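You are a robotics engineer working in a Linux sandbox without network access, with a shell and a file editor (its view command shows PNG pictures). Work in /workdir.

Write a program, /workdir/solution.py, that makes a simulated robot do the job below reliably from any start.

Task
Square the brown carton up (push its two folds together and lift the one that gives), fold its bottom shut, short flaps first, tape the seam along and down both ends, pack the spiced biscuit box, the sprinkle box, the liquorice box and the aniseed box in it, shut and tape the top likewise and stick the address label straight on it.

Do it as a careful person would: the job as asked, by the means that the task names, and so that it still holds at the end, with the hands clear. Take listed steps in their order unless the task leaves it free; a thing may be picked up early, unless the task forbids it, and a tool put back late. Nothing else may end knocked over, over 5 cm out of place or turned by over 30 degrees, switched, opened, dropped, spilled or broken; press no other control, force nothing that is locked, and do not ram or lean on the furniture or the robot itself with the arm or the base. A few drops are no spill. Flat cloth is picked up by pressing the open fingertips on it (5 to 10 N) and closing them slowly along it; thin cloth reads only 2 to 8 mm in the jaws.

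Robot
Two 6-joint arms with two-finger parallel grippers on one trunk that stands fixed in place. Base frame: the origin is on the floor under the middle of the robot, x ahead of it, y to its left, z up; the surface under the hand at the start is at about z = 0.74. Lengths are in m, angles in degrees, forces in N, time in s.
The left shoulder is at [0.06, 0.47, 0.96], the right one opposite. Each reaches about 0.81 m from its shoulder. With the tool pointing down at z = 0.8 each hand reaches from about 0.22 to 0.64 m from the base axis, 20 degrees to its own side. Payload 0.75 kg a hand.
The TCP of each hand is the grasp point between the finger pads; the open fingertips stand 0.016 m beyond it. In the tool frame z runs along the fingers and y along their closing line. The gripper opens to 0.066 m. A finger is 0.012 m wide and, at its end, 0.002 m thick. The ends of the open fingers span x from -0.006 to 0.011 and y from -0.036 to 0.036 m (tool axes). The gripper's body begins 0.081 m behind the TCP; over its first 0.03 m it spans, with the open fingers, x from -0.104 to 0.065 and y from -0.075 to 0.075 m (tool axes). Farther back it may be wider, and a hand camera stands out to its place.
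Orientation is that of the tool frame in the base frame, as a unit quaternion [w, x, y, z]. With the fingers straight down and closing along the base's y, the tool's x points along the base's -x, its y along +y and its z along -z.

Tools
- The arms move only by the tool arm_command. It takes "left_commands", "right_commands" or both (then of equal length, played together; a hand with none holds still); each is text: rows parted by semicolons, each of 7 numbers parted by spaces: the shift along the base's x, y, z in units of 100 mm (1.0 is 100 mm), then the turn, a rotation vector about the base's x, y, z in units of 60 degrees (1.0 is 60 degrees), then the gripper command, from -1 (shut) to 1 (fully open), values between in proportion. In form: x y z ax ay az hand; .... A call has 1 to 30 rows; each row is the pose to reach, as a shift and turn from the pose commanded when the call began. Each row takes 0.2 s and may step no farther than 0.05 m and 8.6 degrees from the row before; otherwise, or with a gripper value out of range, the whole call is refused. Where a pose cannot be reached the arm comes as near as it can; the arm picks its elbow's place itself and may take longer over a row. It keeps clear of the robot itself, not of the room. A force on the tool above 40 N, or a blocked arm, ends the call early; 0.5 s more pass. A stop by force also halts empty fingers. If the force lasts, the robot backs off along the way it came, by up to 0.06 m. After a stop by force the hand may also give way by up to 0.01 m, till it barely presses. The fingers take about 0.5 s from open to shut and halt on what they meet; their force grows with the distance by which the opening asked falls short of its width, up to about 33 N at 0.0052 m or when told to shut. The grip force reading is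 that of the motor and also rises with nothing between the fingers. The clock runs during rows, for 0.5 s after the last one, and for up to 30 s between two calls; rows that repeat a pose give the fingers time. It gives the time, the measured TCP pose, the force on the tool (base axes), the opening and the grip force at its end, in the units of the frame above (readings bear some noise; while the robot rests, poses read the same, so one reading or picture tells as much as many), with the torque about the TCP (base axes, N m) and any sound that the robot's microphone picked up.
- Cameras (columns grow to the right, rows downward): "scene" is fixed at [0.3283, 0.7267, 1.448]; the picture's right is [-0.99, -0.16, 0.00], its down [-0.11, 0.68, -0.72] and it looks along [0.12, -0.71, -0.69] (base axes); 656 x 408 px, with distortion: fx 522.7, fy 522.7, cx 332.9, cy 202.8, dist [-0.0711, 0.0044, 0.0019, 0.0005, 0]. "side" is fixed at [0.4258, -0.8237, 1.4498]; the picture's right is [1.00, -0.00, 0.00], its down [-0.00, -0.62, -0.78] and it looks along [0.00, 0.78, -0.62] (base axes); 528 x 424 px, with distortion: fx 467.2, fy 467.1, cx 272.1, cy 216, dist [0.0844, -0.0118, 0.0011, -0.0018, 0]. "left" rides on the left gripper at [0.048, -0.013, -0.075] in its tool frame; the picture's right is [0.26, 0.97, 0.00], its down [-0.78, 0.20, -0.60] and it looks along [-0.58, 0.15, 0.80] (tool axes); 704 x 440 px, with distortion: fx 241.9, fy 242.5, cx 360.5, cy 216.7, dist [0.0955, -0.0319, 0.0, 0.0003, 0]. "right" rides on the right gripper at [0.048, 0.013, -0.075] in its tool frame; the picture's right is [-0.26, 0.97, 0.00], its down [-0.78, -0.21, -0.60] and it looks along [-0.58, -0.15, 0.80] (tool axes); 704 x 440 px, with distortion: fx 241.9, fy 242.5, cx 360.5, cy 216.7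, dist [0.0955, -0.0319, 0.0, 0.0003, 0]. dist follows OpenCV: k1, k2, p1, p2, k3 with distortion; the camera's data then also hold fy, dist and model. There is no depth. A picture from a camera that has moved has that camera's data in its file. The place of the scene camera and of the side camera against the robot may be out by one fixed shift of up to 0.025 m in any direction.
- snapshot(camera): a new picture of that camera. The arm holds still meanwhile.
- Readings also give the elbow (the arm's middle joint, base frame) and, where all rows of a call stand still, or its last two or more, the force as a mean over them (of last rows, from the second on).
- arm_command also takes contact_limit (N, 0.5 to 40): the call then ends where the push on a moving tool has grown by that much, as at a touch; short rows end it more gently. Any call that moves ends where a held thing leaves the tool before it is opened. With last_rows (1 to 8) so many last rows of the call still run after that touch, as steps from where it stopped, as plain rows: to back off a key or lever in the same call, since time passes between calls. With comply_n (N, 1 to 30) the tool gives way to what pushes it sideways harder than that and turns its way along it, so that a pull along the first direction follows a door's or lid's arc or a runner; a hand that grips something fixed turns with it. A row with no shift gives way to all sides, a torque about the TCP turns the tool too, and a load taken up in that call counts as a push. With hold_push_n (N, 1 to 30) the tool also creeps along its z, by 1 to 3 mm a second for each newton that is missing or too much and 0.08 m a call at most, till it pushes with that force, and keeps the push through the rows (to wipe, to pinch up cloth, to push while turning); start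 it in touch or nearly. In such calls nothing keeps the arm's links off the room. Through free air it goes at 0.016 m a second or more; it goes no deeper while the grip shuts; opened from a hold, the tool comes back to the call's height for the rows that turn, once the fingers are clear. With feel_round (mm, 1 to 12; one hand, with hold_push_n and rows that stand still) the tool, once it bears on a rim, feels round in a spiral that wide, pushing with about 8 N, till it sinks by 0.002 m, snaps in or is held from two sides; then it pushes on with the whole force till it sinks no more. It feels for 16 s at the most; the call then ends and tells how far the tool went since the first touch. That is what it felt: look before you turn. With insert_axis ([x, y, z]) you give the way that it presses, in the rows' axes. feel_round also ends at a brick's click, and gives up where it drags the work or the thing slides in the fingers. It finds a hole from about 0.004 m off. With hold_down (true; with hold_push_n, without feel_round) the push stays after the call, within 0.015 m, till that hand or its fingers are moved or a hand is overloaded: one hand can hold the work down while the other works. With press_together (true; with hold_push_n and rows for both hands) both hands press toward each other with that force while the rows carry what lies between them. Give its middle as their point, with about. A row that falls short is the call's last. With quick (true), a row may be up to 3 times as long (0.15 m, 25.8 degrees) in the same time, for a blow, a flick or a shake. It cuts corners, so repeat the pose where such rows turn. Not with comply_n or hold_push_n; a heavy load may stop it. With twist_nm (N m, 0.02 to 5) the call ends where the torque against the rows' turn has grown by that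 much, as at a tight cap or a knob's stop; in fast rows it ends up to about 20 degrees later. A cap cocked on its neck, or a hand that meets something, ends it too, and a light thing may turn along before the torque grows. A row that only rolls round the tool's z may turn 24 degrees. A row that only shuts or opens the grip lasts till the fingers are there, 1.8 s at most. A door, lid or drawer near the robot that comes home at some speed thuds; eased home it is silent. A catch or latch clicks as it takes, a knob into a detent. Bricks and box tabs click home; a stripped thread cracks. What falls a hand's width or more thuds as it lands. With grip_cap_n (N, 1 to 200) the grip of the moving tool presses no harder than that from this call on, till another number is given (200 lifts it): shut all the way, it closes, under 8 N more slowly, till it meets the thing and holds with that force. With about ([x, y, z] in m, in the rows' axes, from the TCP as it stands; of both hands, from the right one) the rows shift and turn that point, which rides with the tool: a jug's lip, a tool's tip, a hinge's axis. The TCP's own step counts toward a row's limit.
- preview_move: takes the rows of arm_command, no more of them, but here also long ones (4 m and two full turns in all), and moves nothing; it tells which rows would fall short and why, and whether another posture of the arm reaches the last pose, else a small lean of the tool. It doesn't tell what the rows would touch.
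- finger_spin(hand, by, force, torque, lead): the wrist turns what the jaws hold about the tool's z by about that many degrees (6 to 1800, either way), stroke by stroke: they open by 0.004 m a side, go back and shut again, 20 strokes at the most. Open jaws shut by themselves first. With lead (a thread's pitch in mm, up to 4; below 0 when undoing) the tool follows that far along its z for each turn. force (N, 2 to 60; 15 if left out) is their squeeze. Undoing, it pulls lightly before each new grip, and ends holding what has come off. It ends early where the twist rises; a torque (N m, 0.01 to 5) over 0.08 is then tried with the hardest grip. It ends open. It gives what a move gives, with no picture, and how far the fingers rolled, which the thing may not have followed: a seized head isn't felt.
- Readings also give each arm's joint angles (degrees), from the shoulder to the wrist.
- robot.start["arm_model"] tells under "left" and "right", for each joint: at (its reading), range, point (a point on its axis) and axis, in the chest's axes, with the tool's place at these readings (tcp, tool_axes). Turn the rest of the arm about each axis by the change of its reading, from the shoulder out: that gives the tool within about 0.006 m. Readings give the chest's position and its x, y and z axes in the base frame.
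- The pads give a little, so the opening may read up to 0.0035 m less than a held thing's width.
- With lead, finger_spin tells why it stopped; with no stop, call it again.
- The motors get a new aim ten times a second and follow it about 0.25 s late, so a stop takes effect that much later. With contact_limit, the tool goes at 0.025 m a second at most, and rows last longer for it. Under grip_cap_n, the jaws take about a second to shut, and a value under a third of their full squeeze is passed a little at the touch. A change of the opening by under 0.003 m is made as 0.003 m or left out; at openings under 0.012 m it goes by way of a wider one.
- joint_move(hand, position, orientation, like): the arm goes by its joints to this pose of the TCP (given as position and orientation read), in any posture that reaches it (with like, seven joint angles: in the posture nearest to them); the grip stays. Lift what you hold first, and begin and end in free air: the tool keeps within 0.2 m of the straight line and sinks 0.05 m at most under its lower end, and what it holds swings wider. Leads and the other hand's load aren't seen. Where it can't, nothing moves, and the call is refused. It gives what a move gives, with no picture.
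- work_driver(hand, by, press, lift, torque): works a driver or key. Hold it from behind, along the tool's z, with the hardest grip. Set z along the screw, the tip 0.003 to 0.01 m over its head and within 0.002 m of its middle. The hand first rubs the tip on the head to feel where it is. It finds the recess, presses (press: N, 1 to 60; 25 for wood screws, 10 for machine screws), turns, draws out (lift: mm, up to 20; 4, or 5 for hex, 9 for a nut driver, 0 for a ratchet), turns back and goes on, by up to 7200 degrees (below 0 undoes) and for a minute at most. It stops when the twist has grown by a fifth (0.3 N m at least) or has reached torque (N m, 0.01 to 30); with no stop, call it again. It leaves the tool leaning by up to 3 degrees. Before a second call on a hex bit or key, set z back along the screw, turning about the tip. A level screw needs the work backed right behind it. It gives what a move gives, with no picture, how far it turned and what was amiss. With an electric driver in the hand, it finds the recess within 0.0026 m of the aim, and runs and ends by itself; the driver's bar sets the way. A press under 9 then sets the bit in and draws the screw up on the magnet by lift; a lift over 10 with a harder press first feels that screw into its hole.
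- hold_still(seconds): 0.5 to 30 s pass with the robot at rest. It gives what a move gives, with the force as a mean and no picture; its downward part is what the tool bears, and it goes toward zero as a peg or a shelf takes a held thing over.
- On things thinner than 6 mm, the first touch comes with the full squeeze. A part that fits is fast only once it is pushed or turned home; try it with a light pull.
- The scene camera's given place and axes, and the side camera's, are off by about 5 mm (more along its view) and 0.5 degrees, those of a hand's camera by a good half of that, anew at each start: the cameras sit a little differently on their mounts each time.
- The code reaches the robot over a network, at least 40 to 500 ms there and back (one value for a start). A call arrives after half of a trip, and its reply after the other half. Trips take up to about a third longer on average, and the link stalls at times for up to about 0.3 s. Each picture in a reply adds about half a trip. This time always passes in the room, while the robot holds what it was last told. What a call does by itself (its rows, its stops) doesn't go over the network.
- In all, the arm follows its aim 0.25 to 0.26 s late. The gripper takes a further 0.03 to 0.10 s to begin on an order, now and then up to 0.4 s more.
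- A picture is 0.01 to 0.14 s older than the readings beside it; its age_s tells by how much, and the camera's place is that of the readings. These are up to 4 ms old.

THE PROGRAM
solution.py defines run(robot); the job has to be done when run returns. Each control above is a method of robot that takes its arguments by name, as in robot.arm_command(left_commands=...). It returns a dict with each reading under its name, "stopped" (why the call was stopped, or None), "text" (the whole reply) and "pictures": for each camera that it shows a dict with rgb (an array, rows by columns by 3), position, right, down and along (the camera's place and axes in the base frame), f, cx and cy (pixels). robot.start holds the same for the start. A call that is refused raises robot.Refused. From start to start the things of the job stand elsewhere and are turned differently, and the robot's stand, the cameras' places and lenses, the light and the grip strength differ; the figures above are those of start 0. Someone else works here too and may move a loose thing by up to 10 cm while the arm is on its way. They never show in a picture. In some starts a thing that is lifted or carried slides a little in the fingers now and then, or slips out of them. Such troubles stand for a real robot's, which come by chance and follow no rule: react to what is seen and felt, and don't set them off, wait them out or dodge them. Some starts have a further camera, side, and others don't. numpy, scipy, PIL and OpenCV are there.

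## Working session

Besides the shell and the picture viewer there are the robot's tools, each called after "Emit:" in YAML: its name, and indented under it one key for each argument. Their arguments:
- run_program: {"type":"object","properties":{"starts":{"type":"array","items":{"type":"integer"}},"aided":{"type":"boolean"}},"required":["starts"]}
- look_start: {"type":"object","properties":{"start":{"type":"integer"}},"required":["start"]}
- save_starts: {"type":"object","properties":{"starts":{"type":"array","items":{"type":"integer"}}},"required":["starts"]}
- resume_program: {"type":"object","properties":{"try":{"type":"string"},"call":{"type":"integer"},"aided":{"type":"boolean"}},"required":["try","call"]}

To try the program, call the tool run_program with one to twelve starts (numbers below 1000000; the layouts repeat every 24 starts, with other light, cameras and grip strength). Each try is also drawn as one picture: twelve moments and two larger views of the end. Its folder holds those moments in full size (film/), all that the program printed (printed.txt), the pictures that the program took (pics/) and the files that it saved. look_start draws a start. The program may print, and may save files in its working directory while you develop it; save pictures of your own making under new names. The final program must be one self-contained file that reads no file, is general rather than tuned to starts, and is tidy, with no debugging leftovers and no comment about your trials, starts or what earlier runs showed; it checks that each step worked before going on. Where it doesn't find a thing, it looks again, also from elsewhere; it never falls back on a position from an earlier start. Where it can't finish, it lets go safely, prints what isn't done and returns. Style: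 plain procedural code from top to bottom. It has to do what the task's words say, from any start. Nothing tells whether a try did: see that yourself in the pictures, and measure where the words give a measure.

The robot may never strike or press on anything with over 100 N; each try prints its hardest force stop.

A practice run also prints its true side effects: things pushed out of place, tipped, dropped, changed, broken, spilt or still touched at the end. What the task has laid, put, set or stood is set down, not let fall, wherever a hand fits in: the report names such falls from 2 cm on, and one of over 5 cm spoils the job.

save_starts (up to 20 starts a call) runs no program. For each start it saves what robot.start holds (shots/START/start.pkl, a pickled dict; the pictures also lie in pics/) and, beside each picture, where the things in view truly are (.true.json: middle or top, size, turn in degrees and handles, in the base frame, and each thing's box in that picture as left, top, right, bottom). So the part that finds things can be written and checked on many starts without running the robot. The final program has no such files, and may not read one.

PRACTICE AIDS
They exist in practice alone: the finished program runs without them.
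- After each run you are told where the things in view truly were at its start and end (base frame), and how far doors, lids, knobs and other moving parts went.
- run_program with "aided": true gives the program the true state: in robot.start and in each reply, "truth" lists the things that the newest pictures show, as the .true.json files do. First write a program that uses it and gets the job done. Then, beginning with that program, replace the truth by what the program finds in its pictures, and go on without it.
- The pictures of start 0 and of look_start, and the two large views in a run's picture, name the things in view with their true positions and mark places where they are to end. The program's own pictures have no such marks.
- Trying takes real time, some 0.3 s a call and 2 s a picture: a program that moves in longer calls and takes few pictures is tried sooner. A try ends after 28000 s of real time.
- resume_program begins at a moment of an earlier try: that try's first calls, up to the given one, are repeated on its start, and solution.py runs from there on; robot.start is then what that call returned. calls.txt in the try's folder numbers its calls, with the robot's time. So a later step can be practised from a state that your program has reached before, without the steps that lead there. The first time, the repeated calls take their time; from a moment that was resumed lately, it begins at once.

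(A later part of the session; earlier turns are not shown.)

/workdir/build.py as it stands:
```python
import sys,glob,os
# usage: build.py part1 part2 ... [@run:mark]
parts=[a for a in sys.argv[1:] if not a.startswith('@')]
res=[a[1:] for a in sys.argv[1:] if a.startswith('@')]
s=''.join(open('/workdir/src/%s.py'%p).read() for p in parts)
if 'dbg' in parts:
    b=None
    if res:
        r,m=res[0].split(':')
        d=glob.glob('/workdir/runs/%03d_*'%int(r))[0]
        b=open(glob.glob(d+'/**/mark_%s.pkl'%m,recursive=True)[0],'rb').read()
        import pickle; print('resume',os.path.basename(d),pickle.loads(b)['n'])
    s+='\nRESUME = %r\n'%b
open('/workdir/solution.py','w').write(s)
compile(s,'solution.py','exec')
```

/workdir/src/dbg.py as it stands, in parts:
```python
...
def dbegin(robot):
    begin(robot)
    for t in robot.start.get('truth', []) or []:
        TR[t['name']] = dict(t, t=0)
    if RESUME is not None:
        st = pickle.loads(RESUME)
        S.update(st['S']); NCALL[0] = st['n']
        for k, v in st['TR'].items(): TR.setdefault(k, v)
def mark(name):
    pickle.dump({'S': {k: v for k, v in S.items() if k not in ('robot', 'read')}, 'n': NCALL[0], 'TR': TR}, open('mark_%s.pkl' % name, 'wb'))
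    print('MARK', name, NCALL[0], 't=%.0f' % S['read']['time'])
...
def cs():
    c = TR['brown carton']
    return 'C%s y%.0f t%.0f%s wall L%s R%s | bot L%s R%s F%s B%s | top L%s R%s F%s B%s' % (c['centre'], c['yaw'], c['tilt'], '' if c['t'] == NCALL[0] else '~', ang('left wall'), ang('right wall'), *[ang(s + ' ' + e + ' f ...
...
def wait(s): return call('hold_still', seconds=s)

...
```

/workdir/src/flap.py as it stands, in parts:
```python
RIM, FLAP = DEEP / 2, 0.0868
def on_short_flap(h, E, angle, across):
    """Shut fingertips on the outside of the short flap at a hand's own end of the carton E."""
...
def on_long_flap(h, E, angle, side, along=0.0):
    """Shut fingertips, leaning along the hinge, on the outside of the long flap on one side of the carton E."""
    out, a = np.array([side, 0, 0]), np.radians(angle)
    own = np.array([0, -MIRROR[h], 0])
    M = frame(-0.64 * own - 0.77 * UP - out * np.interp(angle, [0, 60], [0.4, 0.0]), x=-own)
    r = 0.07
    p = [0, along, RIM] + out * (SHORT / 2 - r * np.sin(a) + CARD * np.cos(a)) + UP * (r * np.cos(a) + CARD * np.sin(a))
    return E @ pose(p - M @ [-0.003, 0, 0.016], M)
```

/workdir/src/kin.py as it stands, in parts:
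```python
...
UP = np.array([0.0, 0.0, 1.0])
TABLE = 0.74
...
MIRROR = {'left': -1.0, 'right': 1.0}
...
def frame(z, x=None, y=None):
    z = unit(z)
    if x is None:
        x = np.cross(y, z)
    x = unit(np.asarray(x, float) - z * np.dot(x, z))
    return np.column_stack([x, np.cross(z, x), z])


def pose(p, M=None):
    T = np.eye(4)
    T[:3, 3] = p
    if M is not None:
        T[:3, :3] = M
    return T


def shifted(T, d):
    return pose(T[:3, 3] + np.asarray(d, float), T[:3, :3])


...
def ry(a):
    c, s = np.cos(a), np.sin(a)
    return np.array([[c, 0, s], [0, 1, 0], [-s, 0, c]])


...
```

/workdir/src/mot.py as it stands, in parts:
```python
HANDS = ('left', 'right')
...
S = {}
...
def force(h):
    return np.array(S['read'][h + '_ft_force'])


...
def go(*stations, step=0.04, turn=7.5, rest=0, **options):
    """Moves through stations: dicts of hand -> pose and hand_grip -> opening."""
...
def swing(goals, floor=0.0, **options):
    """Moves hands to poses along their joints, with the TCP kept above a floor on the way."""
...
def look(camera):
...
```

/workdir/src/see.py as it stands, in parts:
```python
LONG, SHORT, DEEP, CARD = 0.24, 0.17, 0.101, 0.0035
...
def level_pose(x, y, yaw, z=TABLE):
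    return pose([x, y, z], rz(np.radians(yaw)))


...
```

Emit:
resume_program:
  try: "049_start18"
  call: 102
  aided: true

```text
start 18: the program crashed; ended at 255 s after 12 calls; force stops 2, the hardest at 48 N; side effects: none; picture: runs/050_start18/film.png
truly, at the start (base frame, m): brown carton middle [0.45, 0.035, 0.742], turned -90.0 degrees; spiced biscuit box middle [0.371, 0.256, 0.76], turned 163.0 degrees; brown carton inside top [0.405, 0.035, 0.828], turned -90.0 degrees; sprinkle box middle [0.468, 0.392, 0.76], turned 17.0 degrees; liquorice box middle [0.609, 0.355, 0.755], turned 0.0 degrees; aniseed box middle [0.637, 0.107, 0.756], turned -41.0 degrees; address label middle [0.665, -0.32, 0.815], turned -90.0 degrees; brown carton front bottom flap middle [0.356, 0.035, 0.742], turned to 0.0 degrees (shut 90.0, open 0.0); brown carton back bottom flap middle [0.356, -0.135, 0.752], turned to 0.0 degrees (shut 90.0, open 0.0); brown carton left bottom flap middle [0.36, 0.07, 0.749], turned to 0.0 degrees (shut 90.0, open 0.0); brown carton right bottom flap middle [0.36, -0.17, 0.745], turned to -0.0 degrees (shut 90.0, open 0.0); brown carton back wall middle [0.45, -0.135, 0.752], turned to 178.0 degrees (shut 90.0, open 0.0); brown carton left wall middle [0.45, 0.07, 0.749], turned to 2.0 degrees (shut 90.0, open 0.0); brown carton right wall middle [0.45, -0.17, 0.745], turned to 2.0 degrees (shut 90.0, open 0.0); brown carton left top flap middle [0.54, 0.07, 0.749], turned to 0.0 degrees (shut 90.0, open 0.0); brown carton front top flap middle [0.544, 0.035, 0.742], turned to 0.0 degrees (shut 90.0, open 0.0)
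truly, at the end (base frame, m): brown carton middle [0.286, -0.066, 0.876], turned -90.0 degrees; spiced biscuit box middle [0.371, 0.256, 0.76], turned 163.0 degrees; brown carton inside top [0.373, -0.066, 0.921], turned -90.0 degrees; sprinkle box middle [0.468, 0.392, 0.76], turned 17.0 degrees; liquorice box middle [0.609, 0.355, 0.755], turned 0.0 degrees; aniseed box middle [0.639, 0.107, 0.756], turned -42.0 degrees; address label middle [0.665, -0.32, 0.815], turned -90.0 degrees; brown carton left bottom flap middle [0.372, 0.02, 0.95], turned to 51.3 degrees (shut 90.0, open 0.0); brown carton front bottom flap middle [0.286, -0.066, 0.97], turned to 0.8 degrees (shut 90.0, open 0.0); brown carton right bottom flap middle [0.374, -0.149, 0.937], turned to 71.9 degrees (shut 90.0, open 0.0); brown carton back bottom flap middle [0.459, -0.07, 0.97], turned to -0.0 degrees (shut 90.0, open 0.0); brown carton left wall middle [0.373, 0.054, 0.876], turned to 88.4 degrees (shut 90.0, open 0.0); brown carton right wall middle [0.373, -0.19, 0.876], turned to 88.4 degrees (shut 90.0, open 0.0); brown carton back wall middle [0.459, -0.07, 0.876], turned to 91.6 degrees (shut 90.0, open 0.0); brown carton left top flap middle [0.373, 0.054, 0.787], turned to 0.0 degrees (shut 90.0, open 0.0); brown carton front top flap middle [0.289, -0.066, 0.783], turned to 3.7 degrees (shut 90.0, open 0.0)
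truly, parts that move: brown carton front bottom flap turns from 90 (shut) to 0 (open) degrees: 0 at the start, -1.5 to 1.7 on the way, 0.8 at the end; brown carton back bottom flap turns from 90 (shut) to 0 (open) degrees: 0 at the start, 0 to 0 on the way, -0 at the end; brown carton left bottom flap turns from 90 (shut) to 0 (open) degrees: 0 at the start, 0 to 89.3 on the way, 51.3 at the end; brown carton right bottom flap turns from 90 (shut) to 0 (open) degrees: -0 at the start, -0 to 133.8 on the way, 71.9 at the end; brown carton back wall turns from 90 (shut) to 0 (open) degrees: 178 at the start, 83.4 to 178 on the way, 91.6 at the end; brown carton left wall turns from 90 (shut) to 0 (open) degrees: 2 at the start, 2 to 96.6 on the way, 88.4 at the end; brown carton right wall turns from 90 (shut) to 0 (open) degrees: 2 at the start, 2 to 96.6 on the way, 88.4 at the end; brown carton left top flap turns from 90 (shut) to 0 (open) degrees: 0 at the start, 0 to 0 on the way, 0 at the end
C[0.29, -0.063, 0.876] y-91 t90 wall L88 R88 | bot L0.0 R72 F0.0 B-0.0 | top L0.0 R0.0~ F0.8 B0.7~ r p[ 0.288 -0.148  0.999] e[-1  1  1] r[ 0.2 -0.2  0.2] F[1 2 5] w2.5
90 C[0.298, -0.066, 0.876] y-94 t90 wall L89 R89 | bot L84 R72 F-0.8 B-0.0 | t F [-7.  8.  0.] [ 1. -2.  4.]
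150 C[0.295, -0.066, 0.876] y-93 t90 wall L90 R90 | bot L89 R72 F-0.2 B-0.0 | t F [ 0. -2. 35.] [-0. -1.  3.]
170 C[0.285, -0.065, 0.875] y-90 t89 wall L92 R92 | bot L89 R72 F1.7 B-0.0 | to F [-8.  3. 35.] [-4. -2.  2.]
  STOP 112 stopped in row 3 (left hand): the force on the tool passed its limit at 48 N (the readings are from after the stop); the commanded pose is now the measured one
185 C[0.284, -0.062, 0.876] y-90 t90 wall L89 R89 | bot L85 R72 F0.8 B-0.0 | to F [-5.  8. -1.] [-0.  1.  0.]
  STOP 113 stopped in row 8 (left hand): the force on the tool passed its limit at 43 N (the readings are from after the stop); the commanded pose is now the measured one
rel C[0.283, -0.061, 0.876] y-90 t90 wall L90 R90 | bot L88 R72 F0.9 B-0.0 | to
  TEXT 114 left hand out of reach, approached as far as the arm can: row 2 (row 2: the arm is stretched; short by 0.011 m and 1.0 degrees)
C[0.286, -0.066, 0.876] y-90 t90 wall L88 R88 | bot L51 R72 F0.8 B-0.0 | top L0.0 R0.0~ F3.7 B0.7~
MARK short 114 t=255
Traceback (most recent call last):
  File "solution.py", line 764, in run
    swing({h:shifted(on_long_flap(h,E,-25,sd[h]),0.07*UP) for h in HANDS},floor=1.05)
    ~~~~~^^^^^^^^^^^^^^^^^^^^^^^^^^^^^^^^^^^^^^^^^^^^^^^^^^^^^^^^^^^^^^^^^^^^^^^^^^^^
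  File "solution.py", line 308, in swing
    way = [fk(h, a + (b - a) * s) for s in np.linspace(0, 1, 9)]
                      ~~^~~
TypeError: unsupported operand type(s) for -: 'NoneType' and 'float'
```

```bash
cd /workdir && sed -i 's/ - out \* np.interp(angle, \[0, 60\], \[0.4, 0.0\]), x=-own)/, x=-own)/' src/flap.py && cat > src/e3.py <<'EOF'
def run(robot):
    dbegin(robot)
    E=level_pose(0.373,-0.068,0,TABLE+0.1372)
    sd={'left':-1,'right':1}
    swing({h:shifted(on_long_flap(h,E,-25,sd[h]),0.045*UP) for h in HANDS},floor=1.05)
    go({'left_grip':0,'right_grip':0,**{h:on_long_flap(h,E,-25,sd[h]) for h in HANDS}},step=0.02)
    for top in (-8,0,8,15,22,30,45,60,75,90):
        go({h:on_long_flap(h,E,top,sd[h]) for h in HANDS},step=0.006,rest=1);print(top,cs()[:80],'F',force('left').round(),force('right').round())
        if max(np.linalg.norm(force(h)) for h in HANDS)>28: break
    look('scene');look('side')
EOF
python3 build.py kin cam mot see dbg start sq stand flap e3 @50:short
```

```text
resume 050_start18 114
```

Emit:
resume_program:
  try: "050_start18"
  call: 114
  aided: true

```text
start 18: the program ran to its end; ended at 276 s after 12 calls; force stops 2, the hardest at 48 N; side effects: parcel front bottom is still touched; parcel back bottom is still touched; picture: runs/051_start18/film.png
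truly, at the start (base frame, m): brown carton middle [0.45, 0.035, 0.742], turned -90.0 degrees; spiced biscuit box middle [0.371, 0.256, 0.76], turned 163.0 degrees; brown carton inside top [0.405, 0.035, 0.828], turned -90.0 degrees; sprinkle box middle [0.468, 0.392, 0.76], turned 17.0 degrees; liquorice box middle [0.609, 0.355, 0.755], turned 0.0 degrees; aniseed box middle [0.637, 0.107, 0.756], turned -41.0 degrees; address label middle [0.665, -0.32, 0.815], turned -90.0 degrees; brown carton front bottom flap middle [0.356, 0.035, 0.742], turned to 0.0 degrees (shut 90.0, open 0.0); brown carton back bottom flap middle [0.356, -0.135, 0.752], turned to 0.0 degrees (shut 90.0, open 0.0); brown carton left bottom flap middle [0.36, 0.07, 0.749], turned to 0.0 degrees (shut 90.0, open 0.0); brown carton right bottom flap middle [0.36, -0.17, 0.745], turned to -0.0 degrees (shut 90.0, open 0.0); brown carton back wall middle [0.45, -0.135, 0.752], turned to 178.0 degrees (shut 90.0, open 0.0); brown carton left wall middle [0.45, 0.07, 0.749], turned to 2.0 degrees (shut 90.0, open 0.0); brown carton right wall middle [0.45, -0.17, 0.745], turned to 2.0 degrees (shut 90.0, open 0.0); brown carton left top flap middle [0.54, 0.07, 0.749], turned to 0.0 degrees (shut 90.0, open 0.0); brown carton front top flap middle [0.544, 0.035, 0.742], turned to 0.0 degrees (shut 90.0, open 0.0)
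truly, at the end (base frame, m): brown carton middle [0.273, -0.093, 0.876], turned -88.0 degrees; spiced biscuit box middle [0.371, 0.256, 0.76], turned 163.0 degrees; brown carton inside top [0.36, -0.09, 0.921], turned -88.0 degrees; sprinkle box middle [0.468, 0.392, 0.76], turned 17.0 degrees; liquorice box middle [0.609, 0.355, 0.755], turned 0.0 degrees; aniseed box middle [0.639, 0.107, 0.756], turned -42.0 degrees; address label middle [0.665, -0.32, 0.815], turned -90.0 degrees; brown carton back bottom flap middle [0.444, -0.087, 0.97], turned to 4.0 degrees (shut 90.0, open 0.0); brown carton front bottom flap middle [0.276, -0.093, 0.97], turned to 3.6 degrees (shut 90.0, open 0.0); brown carton left bottom flap middle [0.357, -0.002, 0.95], turned to 51.4 degrees (shut 90.0, open 0.0); brown carton right bottom flap middle [0.363, -0.171, 0.937], turned to 71.8 degrees (shut 90.0, open 0.0); brown carton back wall middle [0.447, -0.087, 0.876], turned to 90.2 degrees (shut 90.0, open 0.0); brown carton right wall middle [0.365, -0.212, 0.876], turned to 89.7 degrees (shut 90.0, open 0.0); brown carton left wall middle [0.356, 0.032, 0.876], turned to 89.7 degrees (shut 90.0, open 0.0); brown carton back top flap middle [0.448, -0.087, 0.783], turned to -0.8 degrees (shut 90.0, open 0.0); brown carton front top flap middle [0.278, -0.093, 0.783], turned to 5.4 degrees (shut 90.0, open 0.0)
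truly, parts that move: brown carton front bottom flap turns from 90 (shut) to 0 (open) degrees: 0 at the start, -0.8 to 3.6 on the way, 3.6 at the end; brown carton back bottom flap turns from 90 (shut) to 0 (open) degrees: 0 at the start, 0 to 4.8 on the way, 4 at the end; brown carton left bottom flap turns from 90 (shut) to 0 (open) degrees: 0 at the start, 0 to 89.3 on the way, 51.4 at the end; brown carton right bottom flap turns from 90 (shut) to 0 (open) degrees: -0 at the start, -0 to 72.1 on the way, 71.8 at the end; brown carton back wall turns from 90 (shut) to 0 (open) degrees: 178 at the start, 88.3 to 178 on the way, 90.2 at the end; brown carton left wall turns from 90 (shut) to 0 (open) degrees: 2 at the start, 2 to 91.7 on the way, 89.7 at the end; brown carton right wall turns from 90 (shut) to 0 (open) degrees: 2 at the start, 2 to 91.7 on the way, 89.7 at the end; brown carton left top flap turns from 90 (shut) to 0 (open) degrees: 0 at the start, 0 to 0 on the way, 0 at the end
-8 C[0.293, -0.066, 0.876] y-88 t90 wall L88 R88 | bot L51 R72 F0.8 B0.7 | top L0.0 F [-4.  6. -1.] [9. 4. 1.]
0 C[0.287, -0.066, 0.876] y-88 t90 wall L88 R88 | bot L51 R72 F1.0 B1.2 | top L0.0 F [-5.  6. -2.] [10.  4.  1.]
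8 C[0.286, -0.068, 0.876] y-89 t90 wall L89 R89 | bot L51 R72 F2.5 B4.7 | top L0.0 F [-6.  7. -3.] [10.  5.  1.]
15 C[0.284, -0.071, 0.876] y-90 t90 wall L89 R89 | bot L51 R72 F2.6 B4.7 | top L0.0 F [-10.   6.  -0.] [13.  4.  2.]
22 C[0.282, -0.074, 0.876] y-90 t90 wall L89 R89 | bot L51 R72 F2.7 B4.7 | top L0.0 F [-12.   8.  -1.] [15.  4.  2.]
30 C[0.28, -0.079, 0.876] y-89 t90 wall L89 R89 | bot L51 R72 F2.7 B4.8 | top L0.0~ F [-15.   8.   2.] [17.  5.  5.]
45 C[0.276, -0.087, 0.876] y-89 t90 wall L89 R89 | bot L51 R72 F3.1 B4.5 | top L0.0 F [-20.   9.   8.] [22.  4.  8.]
60 C[0.274, -0.093, 0.876] y-88 t90 wall L90 R90 | bot L51 R72 F3.6 B4.0 | top L0.0 F [-21.  12.  15.] [26.  5. 14.]
```

```bash
cd /workdir && cat > src/e3.py <<'EOF'
def run(robot):
    dbegin(robot)
    E=level_pose(0.377,-0.069,-1,TABLE+0.1372)
    h='right'
    swing({h:shifted(on_short_flap(h,E,40,0),0.07*UP)},floor=1.04)
    back=50
    for top,hold in ((135,0),(135,15),(155,0),(170,0),(182,0)):
        go(*[{h:on_short_flap(h,E,a,0.002)} for a in range(back+5,top+1,10)],{h:on_short_flap(h,E,top,0.002)},step=0.01,rest=2)
        if hold: wait(hold)
        print(top,cs()[:75],'F',force('left').round(),force('right').round())
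        go(*[{h:on_short_flap(h,E,a,0.002)} for a in range(top,back,-10)],step=0.015,rest=2);print('rel',cs()[30:75])
        if force(h)[2]>25: break
    mark('short')
EOF
python3 build.py kin cam mot see dbg start sq stand flap e3 @49:short
```

```text
resume 049_start18 102
```

Emit:
resume_program:
  try: "049_start18"
  call: 102
  aided: true

```text
start 18: the program ran to its end; ended at 291 s after 12 calls; force stops 0; side effects: parcel front bottom is still touched; picture: runs/052_start18/film.png
truly, at the start (base frame, m): brown carton middle [0.45, 0.035, 0.742], turned -90.0 degrees; spiced biscuit box middle [0.371, 0.256, 0.76], turned 163.0 degrees; brown carton inside top [0.405, 0.035, 0.828], turned -90.0 degrees; sprinkle box middle [0.468, 0.392, 0.76], turned 17.0 degrees; liquorice box middle [0.609, 0.355, 0.755], turned 0.0 degrees; aniseed box middle [0.637, 0.107, 0.756], turned -41.0 degrees; address label middle [0.665, -0.32, 0.815], turned -90.0 degrees; brown carton front bottom flap middle [0.356, 0.035, 0.742], turned to 0.0 degrees (shut 90.0, open 0.0); brown carton back bottom flap middle [0.356, -0.135, 0.752], turned to 0.0 degrees (shut 90.0, open 0.0); brown carton left bottom flap middle [0.36, 0.07, 0.749], turned to 0.0 degrees (shut 90.0, open 0.0); brown carton right bottom flap middle [0.36, -0.17, 0.745], turned to -0.0 degrees (shut 90.0, open 0.0); brown carton back wall middle [0.45, -0.135, 0.752], turned to 178.0 degrees (shut 90.0, open 0.0); brown carton left wall middle [0.45, 0.07, 0.749], turned to 2.0 degrees (shut 90.0, open 0.0); brown carton right wall middle [0.45, -0.17, 0.745], turned to 2.0 degrees (shut 90.0, open 0.0); brown carton left top flap middle [0.54, 0.07, 0.749], turned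 to 0.0 degrees (shut 90.0, open 0.0); brown carton front top flap middle [0.544, 0.035, 0.742], turned to 0.0 degrees (shut 90.0, open 0.0)
truly, at the end (base frame, m): brown carton middle [0.284, -0.068, 0.876], turned -92.0 degrees; spiced biscuit box middle [0.371, 0.256, 0.76], turned 163.0 degrees; brown carton inside top [0.371, -0.071, 0.921], turned -92.0 degrees; sprinkle box middle [0.468, 0.392, 0.76], turned 17.0 degrees; liquorice box middle [0.609, 0.355, 0.755], turned 0.0 degrees; aniseed box middle [0.639, 0.107, 0.756], turned -42.0 degrees; address label middle [0.665, -0.32, 0.815], turned -90.0 degrees; brown carton right bottom flap middle [0.369, -0.153, 0.925], turned to 88.2 degrees (shut 90.0, open 0.0); brown carton front bottom flap middle [0.284, -0.068, 0.97], turned to 0.1 degrees (shut 90.0, open 0.0); brown carton left bottom flap middle [0.376, 0.047, 0.966], turned to 0.0 degrees (shut 90.0, open 0.0); brown carton back bottom flap middle [0.458, -0.081, 0.97], turned to -0.2 degrees (shut 90.0, open 0.0); brown carton right wall middle [0.366, -0.196, 0.876], turned to 87.7 degrees (shut 90.0, open 0.0); brown carton back wall middle [0.458, -0.081, 0.876], turned to 92.3 degrees (shut 90.0, open 0.0); brown carton left wall middle [0.376, 0.047, 0.876], turned to 87.7 degrees (shut 90.0, open 0.0); brown carton right top flap middle [0.366, -0.196, 0.787], turned to 0.0 degrees (shut 90.0, open 0.0); brown carton back top flap middle [0.457, -0.081, 0.783], turned to 0.2 degrees (shut 90.0, open 0.0)
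truly, parts that move: brown carton front bottom flap turns from 90 (shut) to 0 (open) degrees: 0 at the start, -1.4 to 0.3 on the way, 0.1 at the end; brown carton back bottom flap turns from 90 (shut) to 0 (open) degrees: 0 at the start, -0.2 to 0 on the way, -0.2 at the end; brown carton left bottom flap turns from 90 (shut) to 0 (open) degrees: 0 at the start, 0 to 0 on the way, 0 at the end; brown carton right bottom flap turns from 90 (shut) to 0 (open) degrees: -0 at the start, -0 to 136.7 on the way, 88.2 at the end; brown carton back wall turns from 90 (shut) to 0 (open) degrees: 178 at the start, 92.3 to 178 on the way, 92.3 at the end; brown carton left wall turns from 90 (shut) to 0 (open) degrees: 2 at the start, 2 to 87.7 on the way, 87.7 at the end; brown carton right wall turns from 90 (shut) to 0 (open) degrees: 2 at the start, 2 to 87.7 on the way, 87.7 at the end; brown carton left top flap turns from 90 (shut) to 0 (open) degrees: 0 at the start, 0 to 0 on the way, 0 at the end
135 C[0.288, -0.064, 0.876] y-92 t90 wall L87 R87 | bot L0.0 R123 F0.1 B-0.0 |  F [ 1. -1. -1.] [-3. -3.  2.]
rel 90 wall L88 R88 | bot L0.0 R72 F0.2 B-0.0 | t
135 C[0.287, -0.064, 0.876] y-92 t90 wall L87 R87 | bot L0.0 R124 F0.2 B-0.0 |  F [-1. -1.  1.] [-1. -1.  3.]
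rel 90 wall L88 R88 | bot L0.0 R72 F0.3 B-0.0 | t
155 C[0.285, -0.066, 0.876] y-93 t90 wall L87 R87 | bot L0.0 R130 F-0.0 B-0.1 | F [ 0. -3. -0.] [-2.  4.  4.]
rel 90 wall L88 R88 | bot L0.0 R75 F0.1 B-0.1 | t
170 C[0.281, -0.067, 0.876] y-94 t90 wall L87 R87 | bot L0.0 R137 F-0.3 B-0.2 | F [ 1. -6. -0.] [-2.  8.  6.]
rel 90 wall L88 R88 | bot L0.0 R79 F0.1 B-0.2 | t
182 C[0.277, -0.07, 0.876] y-96 t90 wall L87 R87 | bot L0.0 R136 F-1.4 B-0.2 |  F [  0. -10.  -1.] [ 2. 17.  7.]
rel 90 wall L88 R88 | bot L0.0 R88 F0.1 B-0.2 | t
MARK short 114 t=291
```

```bash
cd /workdir && cat >> src/flap.py <<'EOF'


def astride(h, E, tilt, gap, inside, along, height):
    """A hand astride the far long flap, its inner fingertip this far inside that wall and above the rim."""
    out = np.array([0, -MIRROR[h], 0])
    M = ry(np.radians(-tilt)) @ frame(-0.2 * out - UP, x=-out)
    inner = np.sign(M[0, 1]) * -gap / 2
    return E @ pose([SHORT / 2 - inside, 0, RIM + height] + along * out - M @ [0, inner, 0.016], M)
EOF
cat > src/e3.py <<'EOF'
def run(robot):
    dbegin(robot)
    E=level_pose(0.373,-0.068,0,TABLE+0.1372)
    def st(t,w,d,y,z): return dict({h:astride(h,E,t,w,d,y,z) for h in HANDS},left_grip=w,right_grip=w)
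    a=st(25,0.066,0.028,0.085,0.075)
    swing({h:shifted(a[h],-0.02*a[h][:3,2]) for h in HANDS},floor=1.05)
    for p in ((25,0.066,0.028,0.085,0.075),(25,0.066,0.028,0.08,0.045),(25,0.066,0.028,0.068,0.02),(25,0.066,0.025,0.065,-0.004),(35,0.05,0.02,0.065,-0.004),(45,0.035,0.015,0.065,-0.002),(50,0.018,0.012,0.065,0),(55,0.012,0.016,0.065,0.006),(30,0.045,0.02,0.065,0.01)):
        go(st(*p),step=0.008,turn=3,rest=2);print(p[:2],cs()[:72],'F',force('left').round(),force('right').round())
        if p[0]==55: look('scene')
    go({h:shifted(S['aim'][h],-0.1*S['aim'][h][:3,2]) for h in HANDS},step=0.02)
    print(cs());look('scene');mark('latched')
EOF
python3 build.py kin cam mot see dbg start sq stand flap e3 @50:short
```

```text
resume 050_start18 114
```

Emit:
resume_program:
  try: "050_start18"
  call: 114
  aided: true

```text
start 18: the program ran to its end; ended at 282 s after 13 calls; force stops 0; side effects: none; picture: runs/053_start18/film.png
truly, at the start (base frame, m): brown carton middle [0.45, 0.035, 0.742], turned -90.0 degrees; spiced biscuit box middle [0.371, 0.256, 0.76], turned 163.0 degrees; brown carton inside top [0.405, 0.035, 0.828], turned -90.0 degrees; sprinkle box middle [0.468, 0.392, 0.76], turned 17.0 degrees; liquorice box middle [0.609, 0.355, 0.755], turned 0.0 degrees; aniseed box middle [0.637, 0.107, 0.756], turned -41.0 degrees; address label middle [0.665, -0.32, 0.815], turned -90.0 degrees; brown carton front bottom flap middle [0.356, 0.035, 0.742], turned to 0.0 degrees (shut 90.0, open 0.0); brown carton back bottom flap middle [0.356, -0.135, 0.752], turned to 0.0 degrees (shut 90.0, open 0.0); brown carton left bottom flap middle [0.36, 0.07, 0.749], turned to 0.0 degrees (shut 90.0, open 0.0);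 brown carton right bottom flap middle [0.36, -0.17, 0.745], turned to -0.0 degrees (shut 90.0, open 0.0); brown carton back wall middle [0.45, -0.135, 0.752], turned to 178.0 degrees (shut 90.0, open 0.0); brown carton left wall middle [0.45, 0.07, 0.749], turned to 2.0 degrees (shut 90.0, open 0.0); brown carton right wall middle [0.45, -0.17, 0.745], turned to 2.0 degrees (shut 90.0, open 0.0); brown carton left top flap middle [0.54, 0.07, 0.749], turned to 0.0 degrees (shut 90.0, open 0.0); brown carton front top flap middle [0.544, 0.035, 0.742], turned to 0.0 degrees (shut 90.0, open 0.0)
truly, at the end (base frame, m): brown carton middle [0.307, -0.118, 0.876], turned -68.0 degrees; spiced biscuit box middle [0.371, 0.256, 0.76], turned 163.0 degrees; brown carton inside top [0.388, -0.085, 0.921], turned -68.0 degrees; sprinkle box middle [0.468, 0.392, 0.76], turned 17.0 degrees; liquorice box middle [0.609, 0.355, 0.755], turned 0.0 degrees; aniseed box middle [0.639, 0.107, 0.756], turned -42.0 degrees; address label middle [0.665, -0.32, 0.815], turned -90.0 degrees; brown carton left bottom flap middle [0.355, -0.007, 0.95], turned to 51.3 degrees (shut 90.0, open 0.0); brown carton right bottom flap middle [0.42, -0.163, 0.937], turned to 72.0 degrees (shut 90.0, open 0.0); brown carton back bottom flap middle [0.47, -0.059, 0.97], turned to 0.4 degrees (shut 90.0, open 0.0); brown carton front bottom flap middle [0.306, -0.118, 0.97], turned to -1.2 degrees (shut 90.0, open 0.0); brown carton left wall middle [0.344, 0.025, 0.876], turned to 87.7 degrees (shut 90.0, open 0.0); brown carton right wall middle [0.434, -0.201, 0.876], turned to 87.7 degrees (shut 90.0, open 0.0); brown carton back wall middle [0.471, -0.059, 0.876], turned to 92.3 degrees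 (shut 90.0, open 0.0); brown carton left top flap middle [0.344, 0.025, 0.787], turned to 0.0 degrees (shut 90.0, open 0.0); brown carton back top flap middle [0.47, -0.059, 0.783], turned to 0.6 degrees (shut 90.0, open 0.0)
truly, parts that move: brown carton front bottom flap turns from 90 (shut) to 0 (open) degrees: 0 at the start, -2 to 0.8 on the way, -1.2 at the end; brown carton back bottom flap turns from 90 (shut) to 0 (open) degrees: 0 at the start, 0 to 12 on the way, 0.4 at the end; brown carton left bottom flap turns from 90 (shut) to 0 (open) degrees: 0 at the start, 0 to 75 on the way, 51.3 at the end; brown carton right bottom flap turns from 90 (shut) to 0 (open) degrees: -0 at the start, -0 to 83.9 on the way, 72 at the end; brown carton back wall turns from 90 (shut) to 0 (open) degrees: 178 at the start, 90.5 to 178 on the way, 92.3 at the end; brown carton left wall turns from 90 (shut) to 0 (open) degrees: 2 at the start, 2 to 89.5 on the way, 87.7 at the end; brown carton right wall turns from 90 (shut) to 0 (open) degrees: 2 at the start, 2 to 89.5 on the way, 87.7 at the end; brown carton left top flap turns from 90 (shut) to 0 (open) degrees: 0 at the start, 0 to 0 on the way, 0 at the end
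(25, 0.066) C[0.336, -0.1, 0.876] y-74 t90 wall L88 R88 | bot L51 R72 F0.8 B-0.0 | t F [-2.  1.  1.] [-2. -0.  2.]
(25, 0.066) C[0.336, -0.1, 0.876] y-74 t90 wall L88 R88 | bot L51 R72 F0.8 B-0.0 | t F [ 1. -1.  2.] [1. 0. 2.]
(25, 0.066) C[0.335, -0.101, 0.876] y-74 t90 wall L88 R88 | bot L52 R72 F0.8 B0.5 |  F [ 2. -0.  3.] [1. 0. 3.]
(25, 0.066) C[0.334, -0.104, 0.876] y-75 t90 wall L88 R88 | bot L68 R80 F-2.0 B2.6 | F [ 2. -1.  5.] [1. 0. 5.]
(35, 0.05) C[0.322, -0.109, 0.875] y-74 t90 wall L90 R90 | bot L75 R84 F-1.9 B7.4 | F [ 6. -7.  4.] [6. 4. 2.]
  STOP 121 stopped in row 6 (left hand): the held thing left the tool; the commanded pose is now the measured one
(45, 0.035) C[0.311, -0.119, 0.876] y-70 t89 wall L89 R89 | bot L72 R82 F-1.5 B11 |  F [0. 1. 4.] [-1.  1.  4.]
  TEXT 122 right hand out of reach, approached as far as the arm can: row 2 (row 2: joint 6 at its end (1 is at the shoulder); short by 0.01 m and 1.0 degrees)
(50, 0.018) C[0.311, -0.117, 0.877] y-72 t84 wall L89 R89 | bot L72 R82 F-1.5 B12 |  F [ 0. -5. 10.] [ 1.  1. -2.]
  TEXT 123 right hand out of reach, approached as far as the arm can: row 1 (row 1: joint 6 at its end (1 is at the shoulder); short by 0.009 m and 3.0 degrees)
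(55, 0.012) C[0.308, -0.117, 0.878] y-72 t82 wall L89 R89 | bot L73 R83 F-1.5 B12 |  F [ 1. -6. 10.] [3. 4. 0.]
(30, 0.045) C[0.308, -0.12, 0.88] y-68 t91 wall L88 R88 | bot L73 R72 F-1.2 B0.4 | t F [-6.  6.  0.] [-5. -5. -2.]
C[0.307, -0.118, 0.876] y-68 t90 wall L88 R88 | bot L51 R72 F-1.2 B0.4 | top L0.0 R0.0~ F3.7~ B0.6
MARK latched 127 t=281
```

```bash
cd /workdir && ls && ls src runs | head -120 && wc -l src/*.py
```

```text
build.py
cal1.py
cal2.py
cal3.py
cal4.py
cal5.py
dev.py
fitfr.py
mont.py
pics
runs
sh.py
shots
solution.py
src
start0
stiff.py
t.py
v
runs:
003_start9
004_start8
005_start8
006_start2
007_start2
008_start10
009_start10
009_start3
010_start10
011_start10
012_start10
013_start10
014_start10
015_start10
016_start18
017_start18
018_start10
018_start18
018_start3
019_start18
020_start18
021_start18
022_start18
023_start18
024_start18
025_start18
026_start18
027_start18
028_start18
029_start18
030_start18
031_start18
032_start18
033_start18
034_start18
035_start18
036_start18
037_start18
038_start18
039_start18
040_start18
041_start18
042_start18
043_start18
044_start18
045_start18
046_start18
047_start18
048_start18
049_start18
050_start18
051_start18
052_start18
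053_start18

src:
cam.py
dbg.py
e1.py
e2.py
e3.py
e4.py
flap.py
kin.py
mot.py
see.py
sq.py
stand.py
start.py
turn.py
x0.py
xlib.py
   37 src/cam.py
   59 src/dbg.py
   39 src/e1.py
   31 src/e2.py
   11 src/e3.py
    8 src/e4.py
   36 src/flap.py
  126 src/kin.py
  194 src/mot.py
  194 src/see.py
   56 src/sq.py
   27 src/stand.py
   24 src/start.py
   32 src/turn.py
   46 src/x0.py
   28 src/xlib.py
  948 total
```

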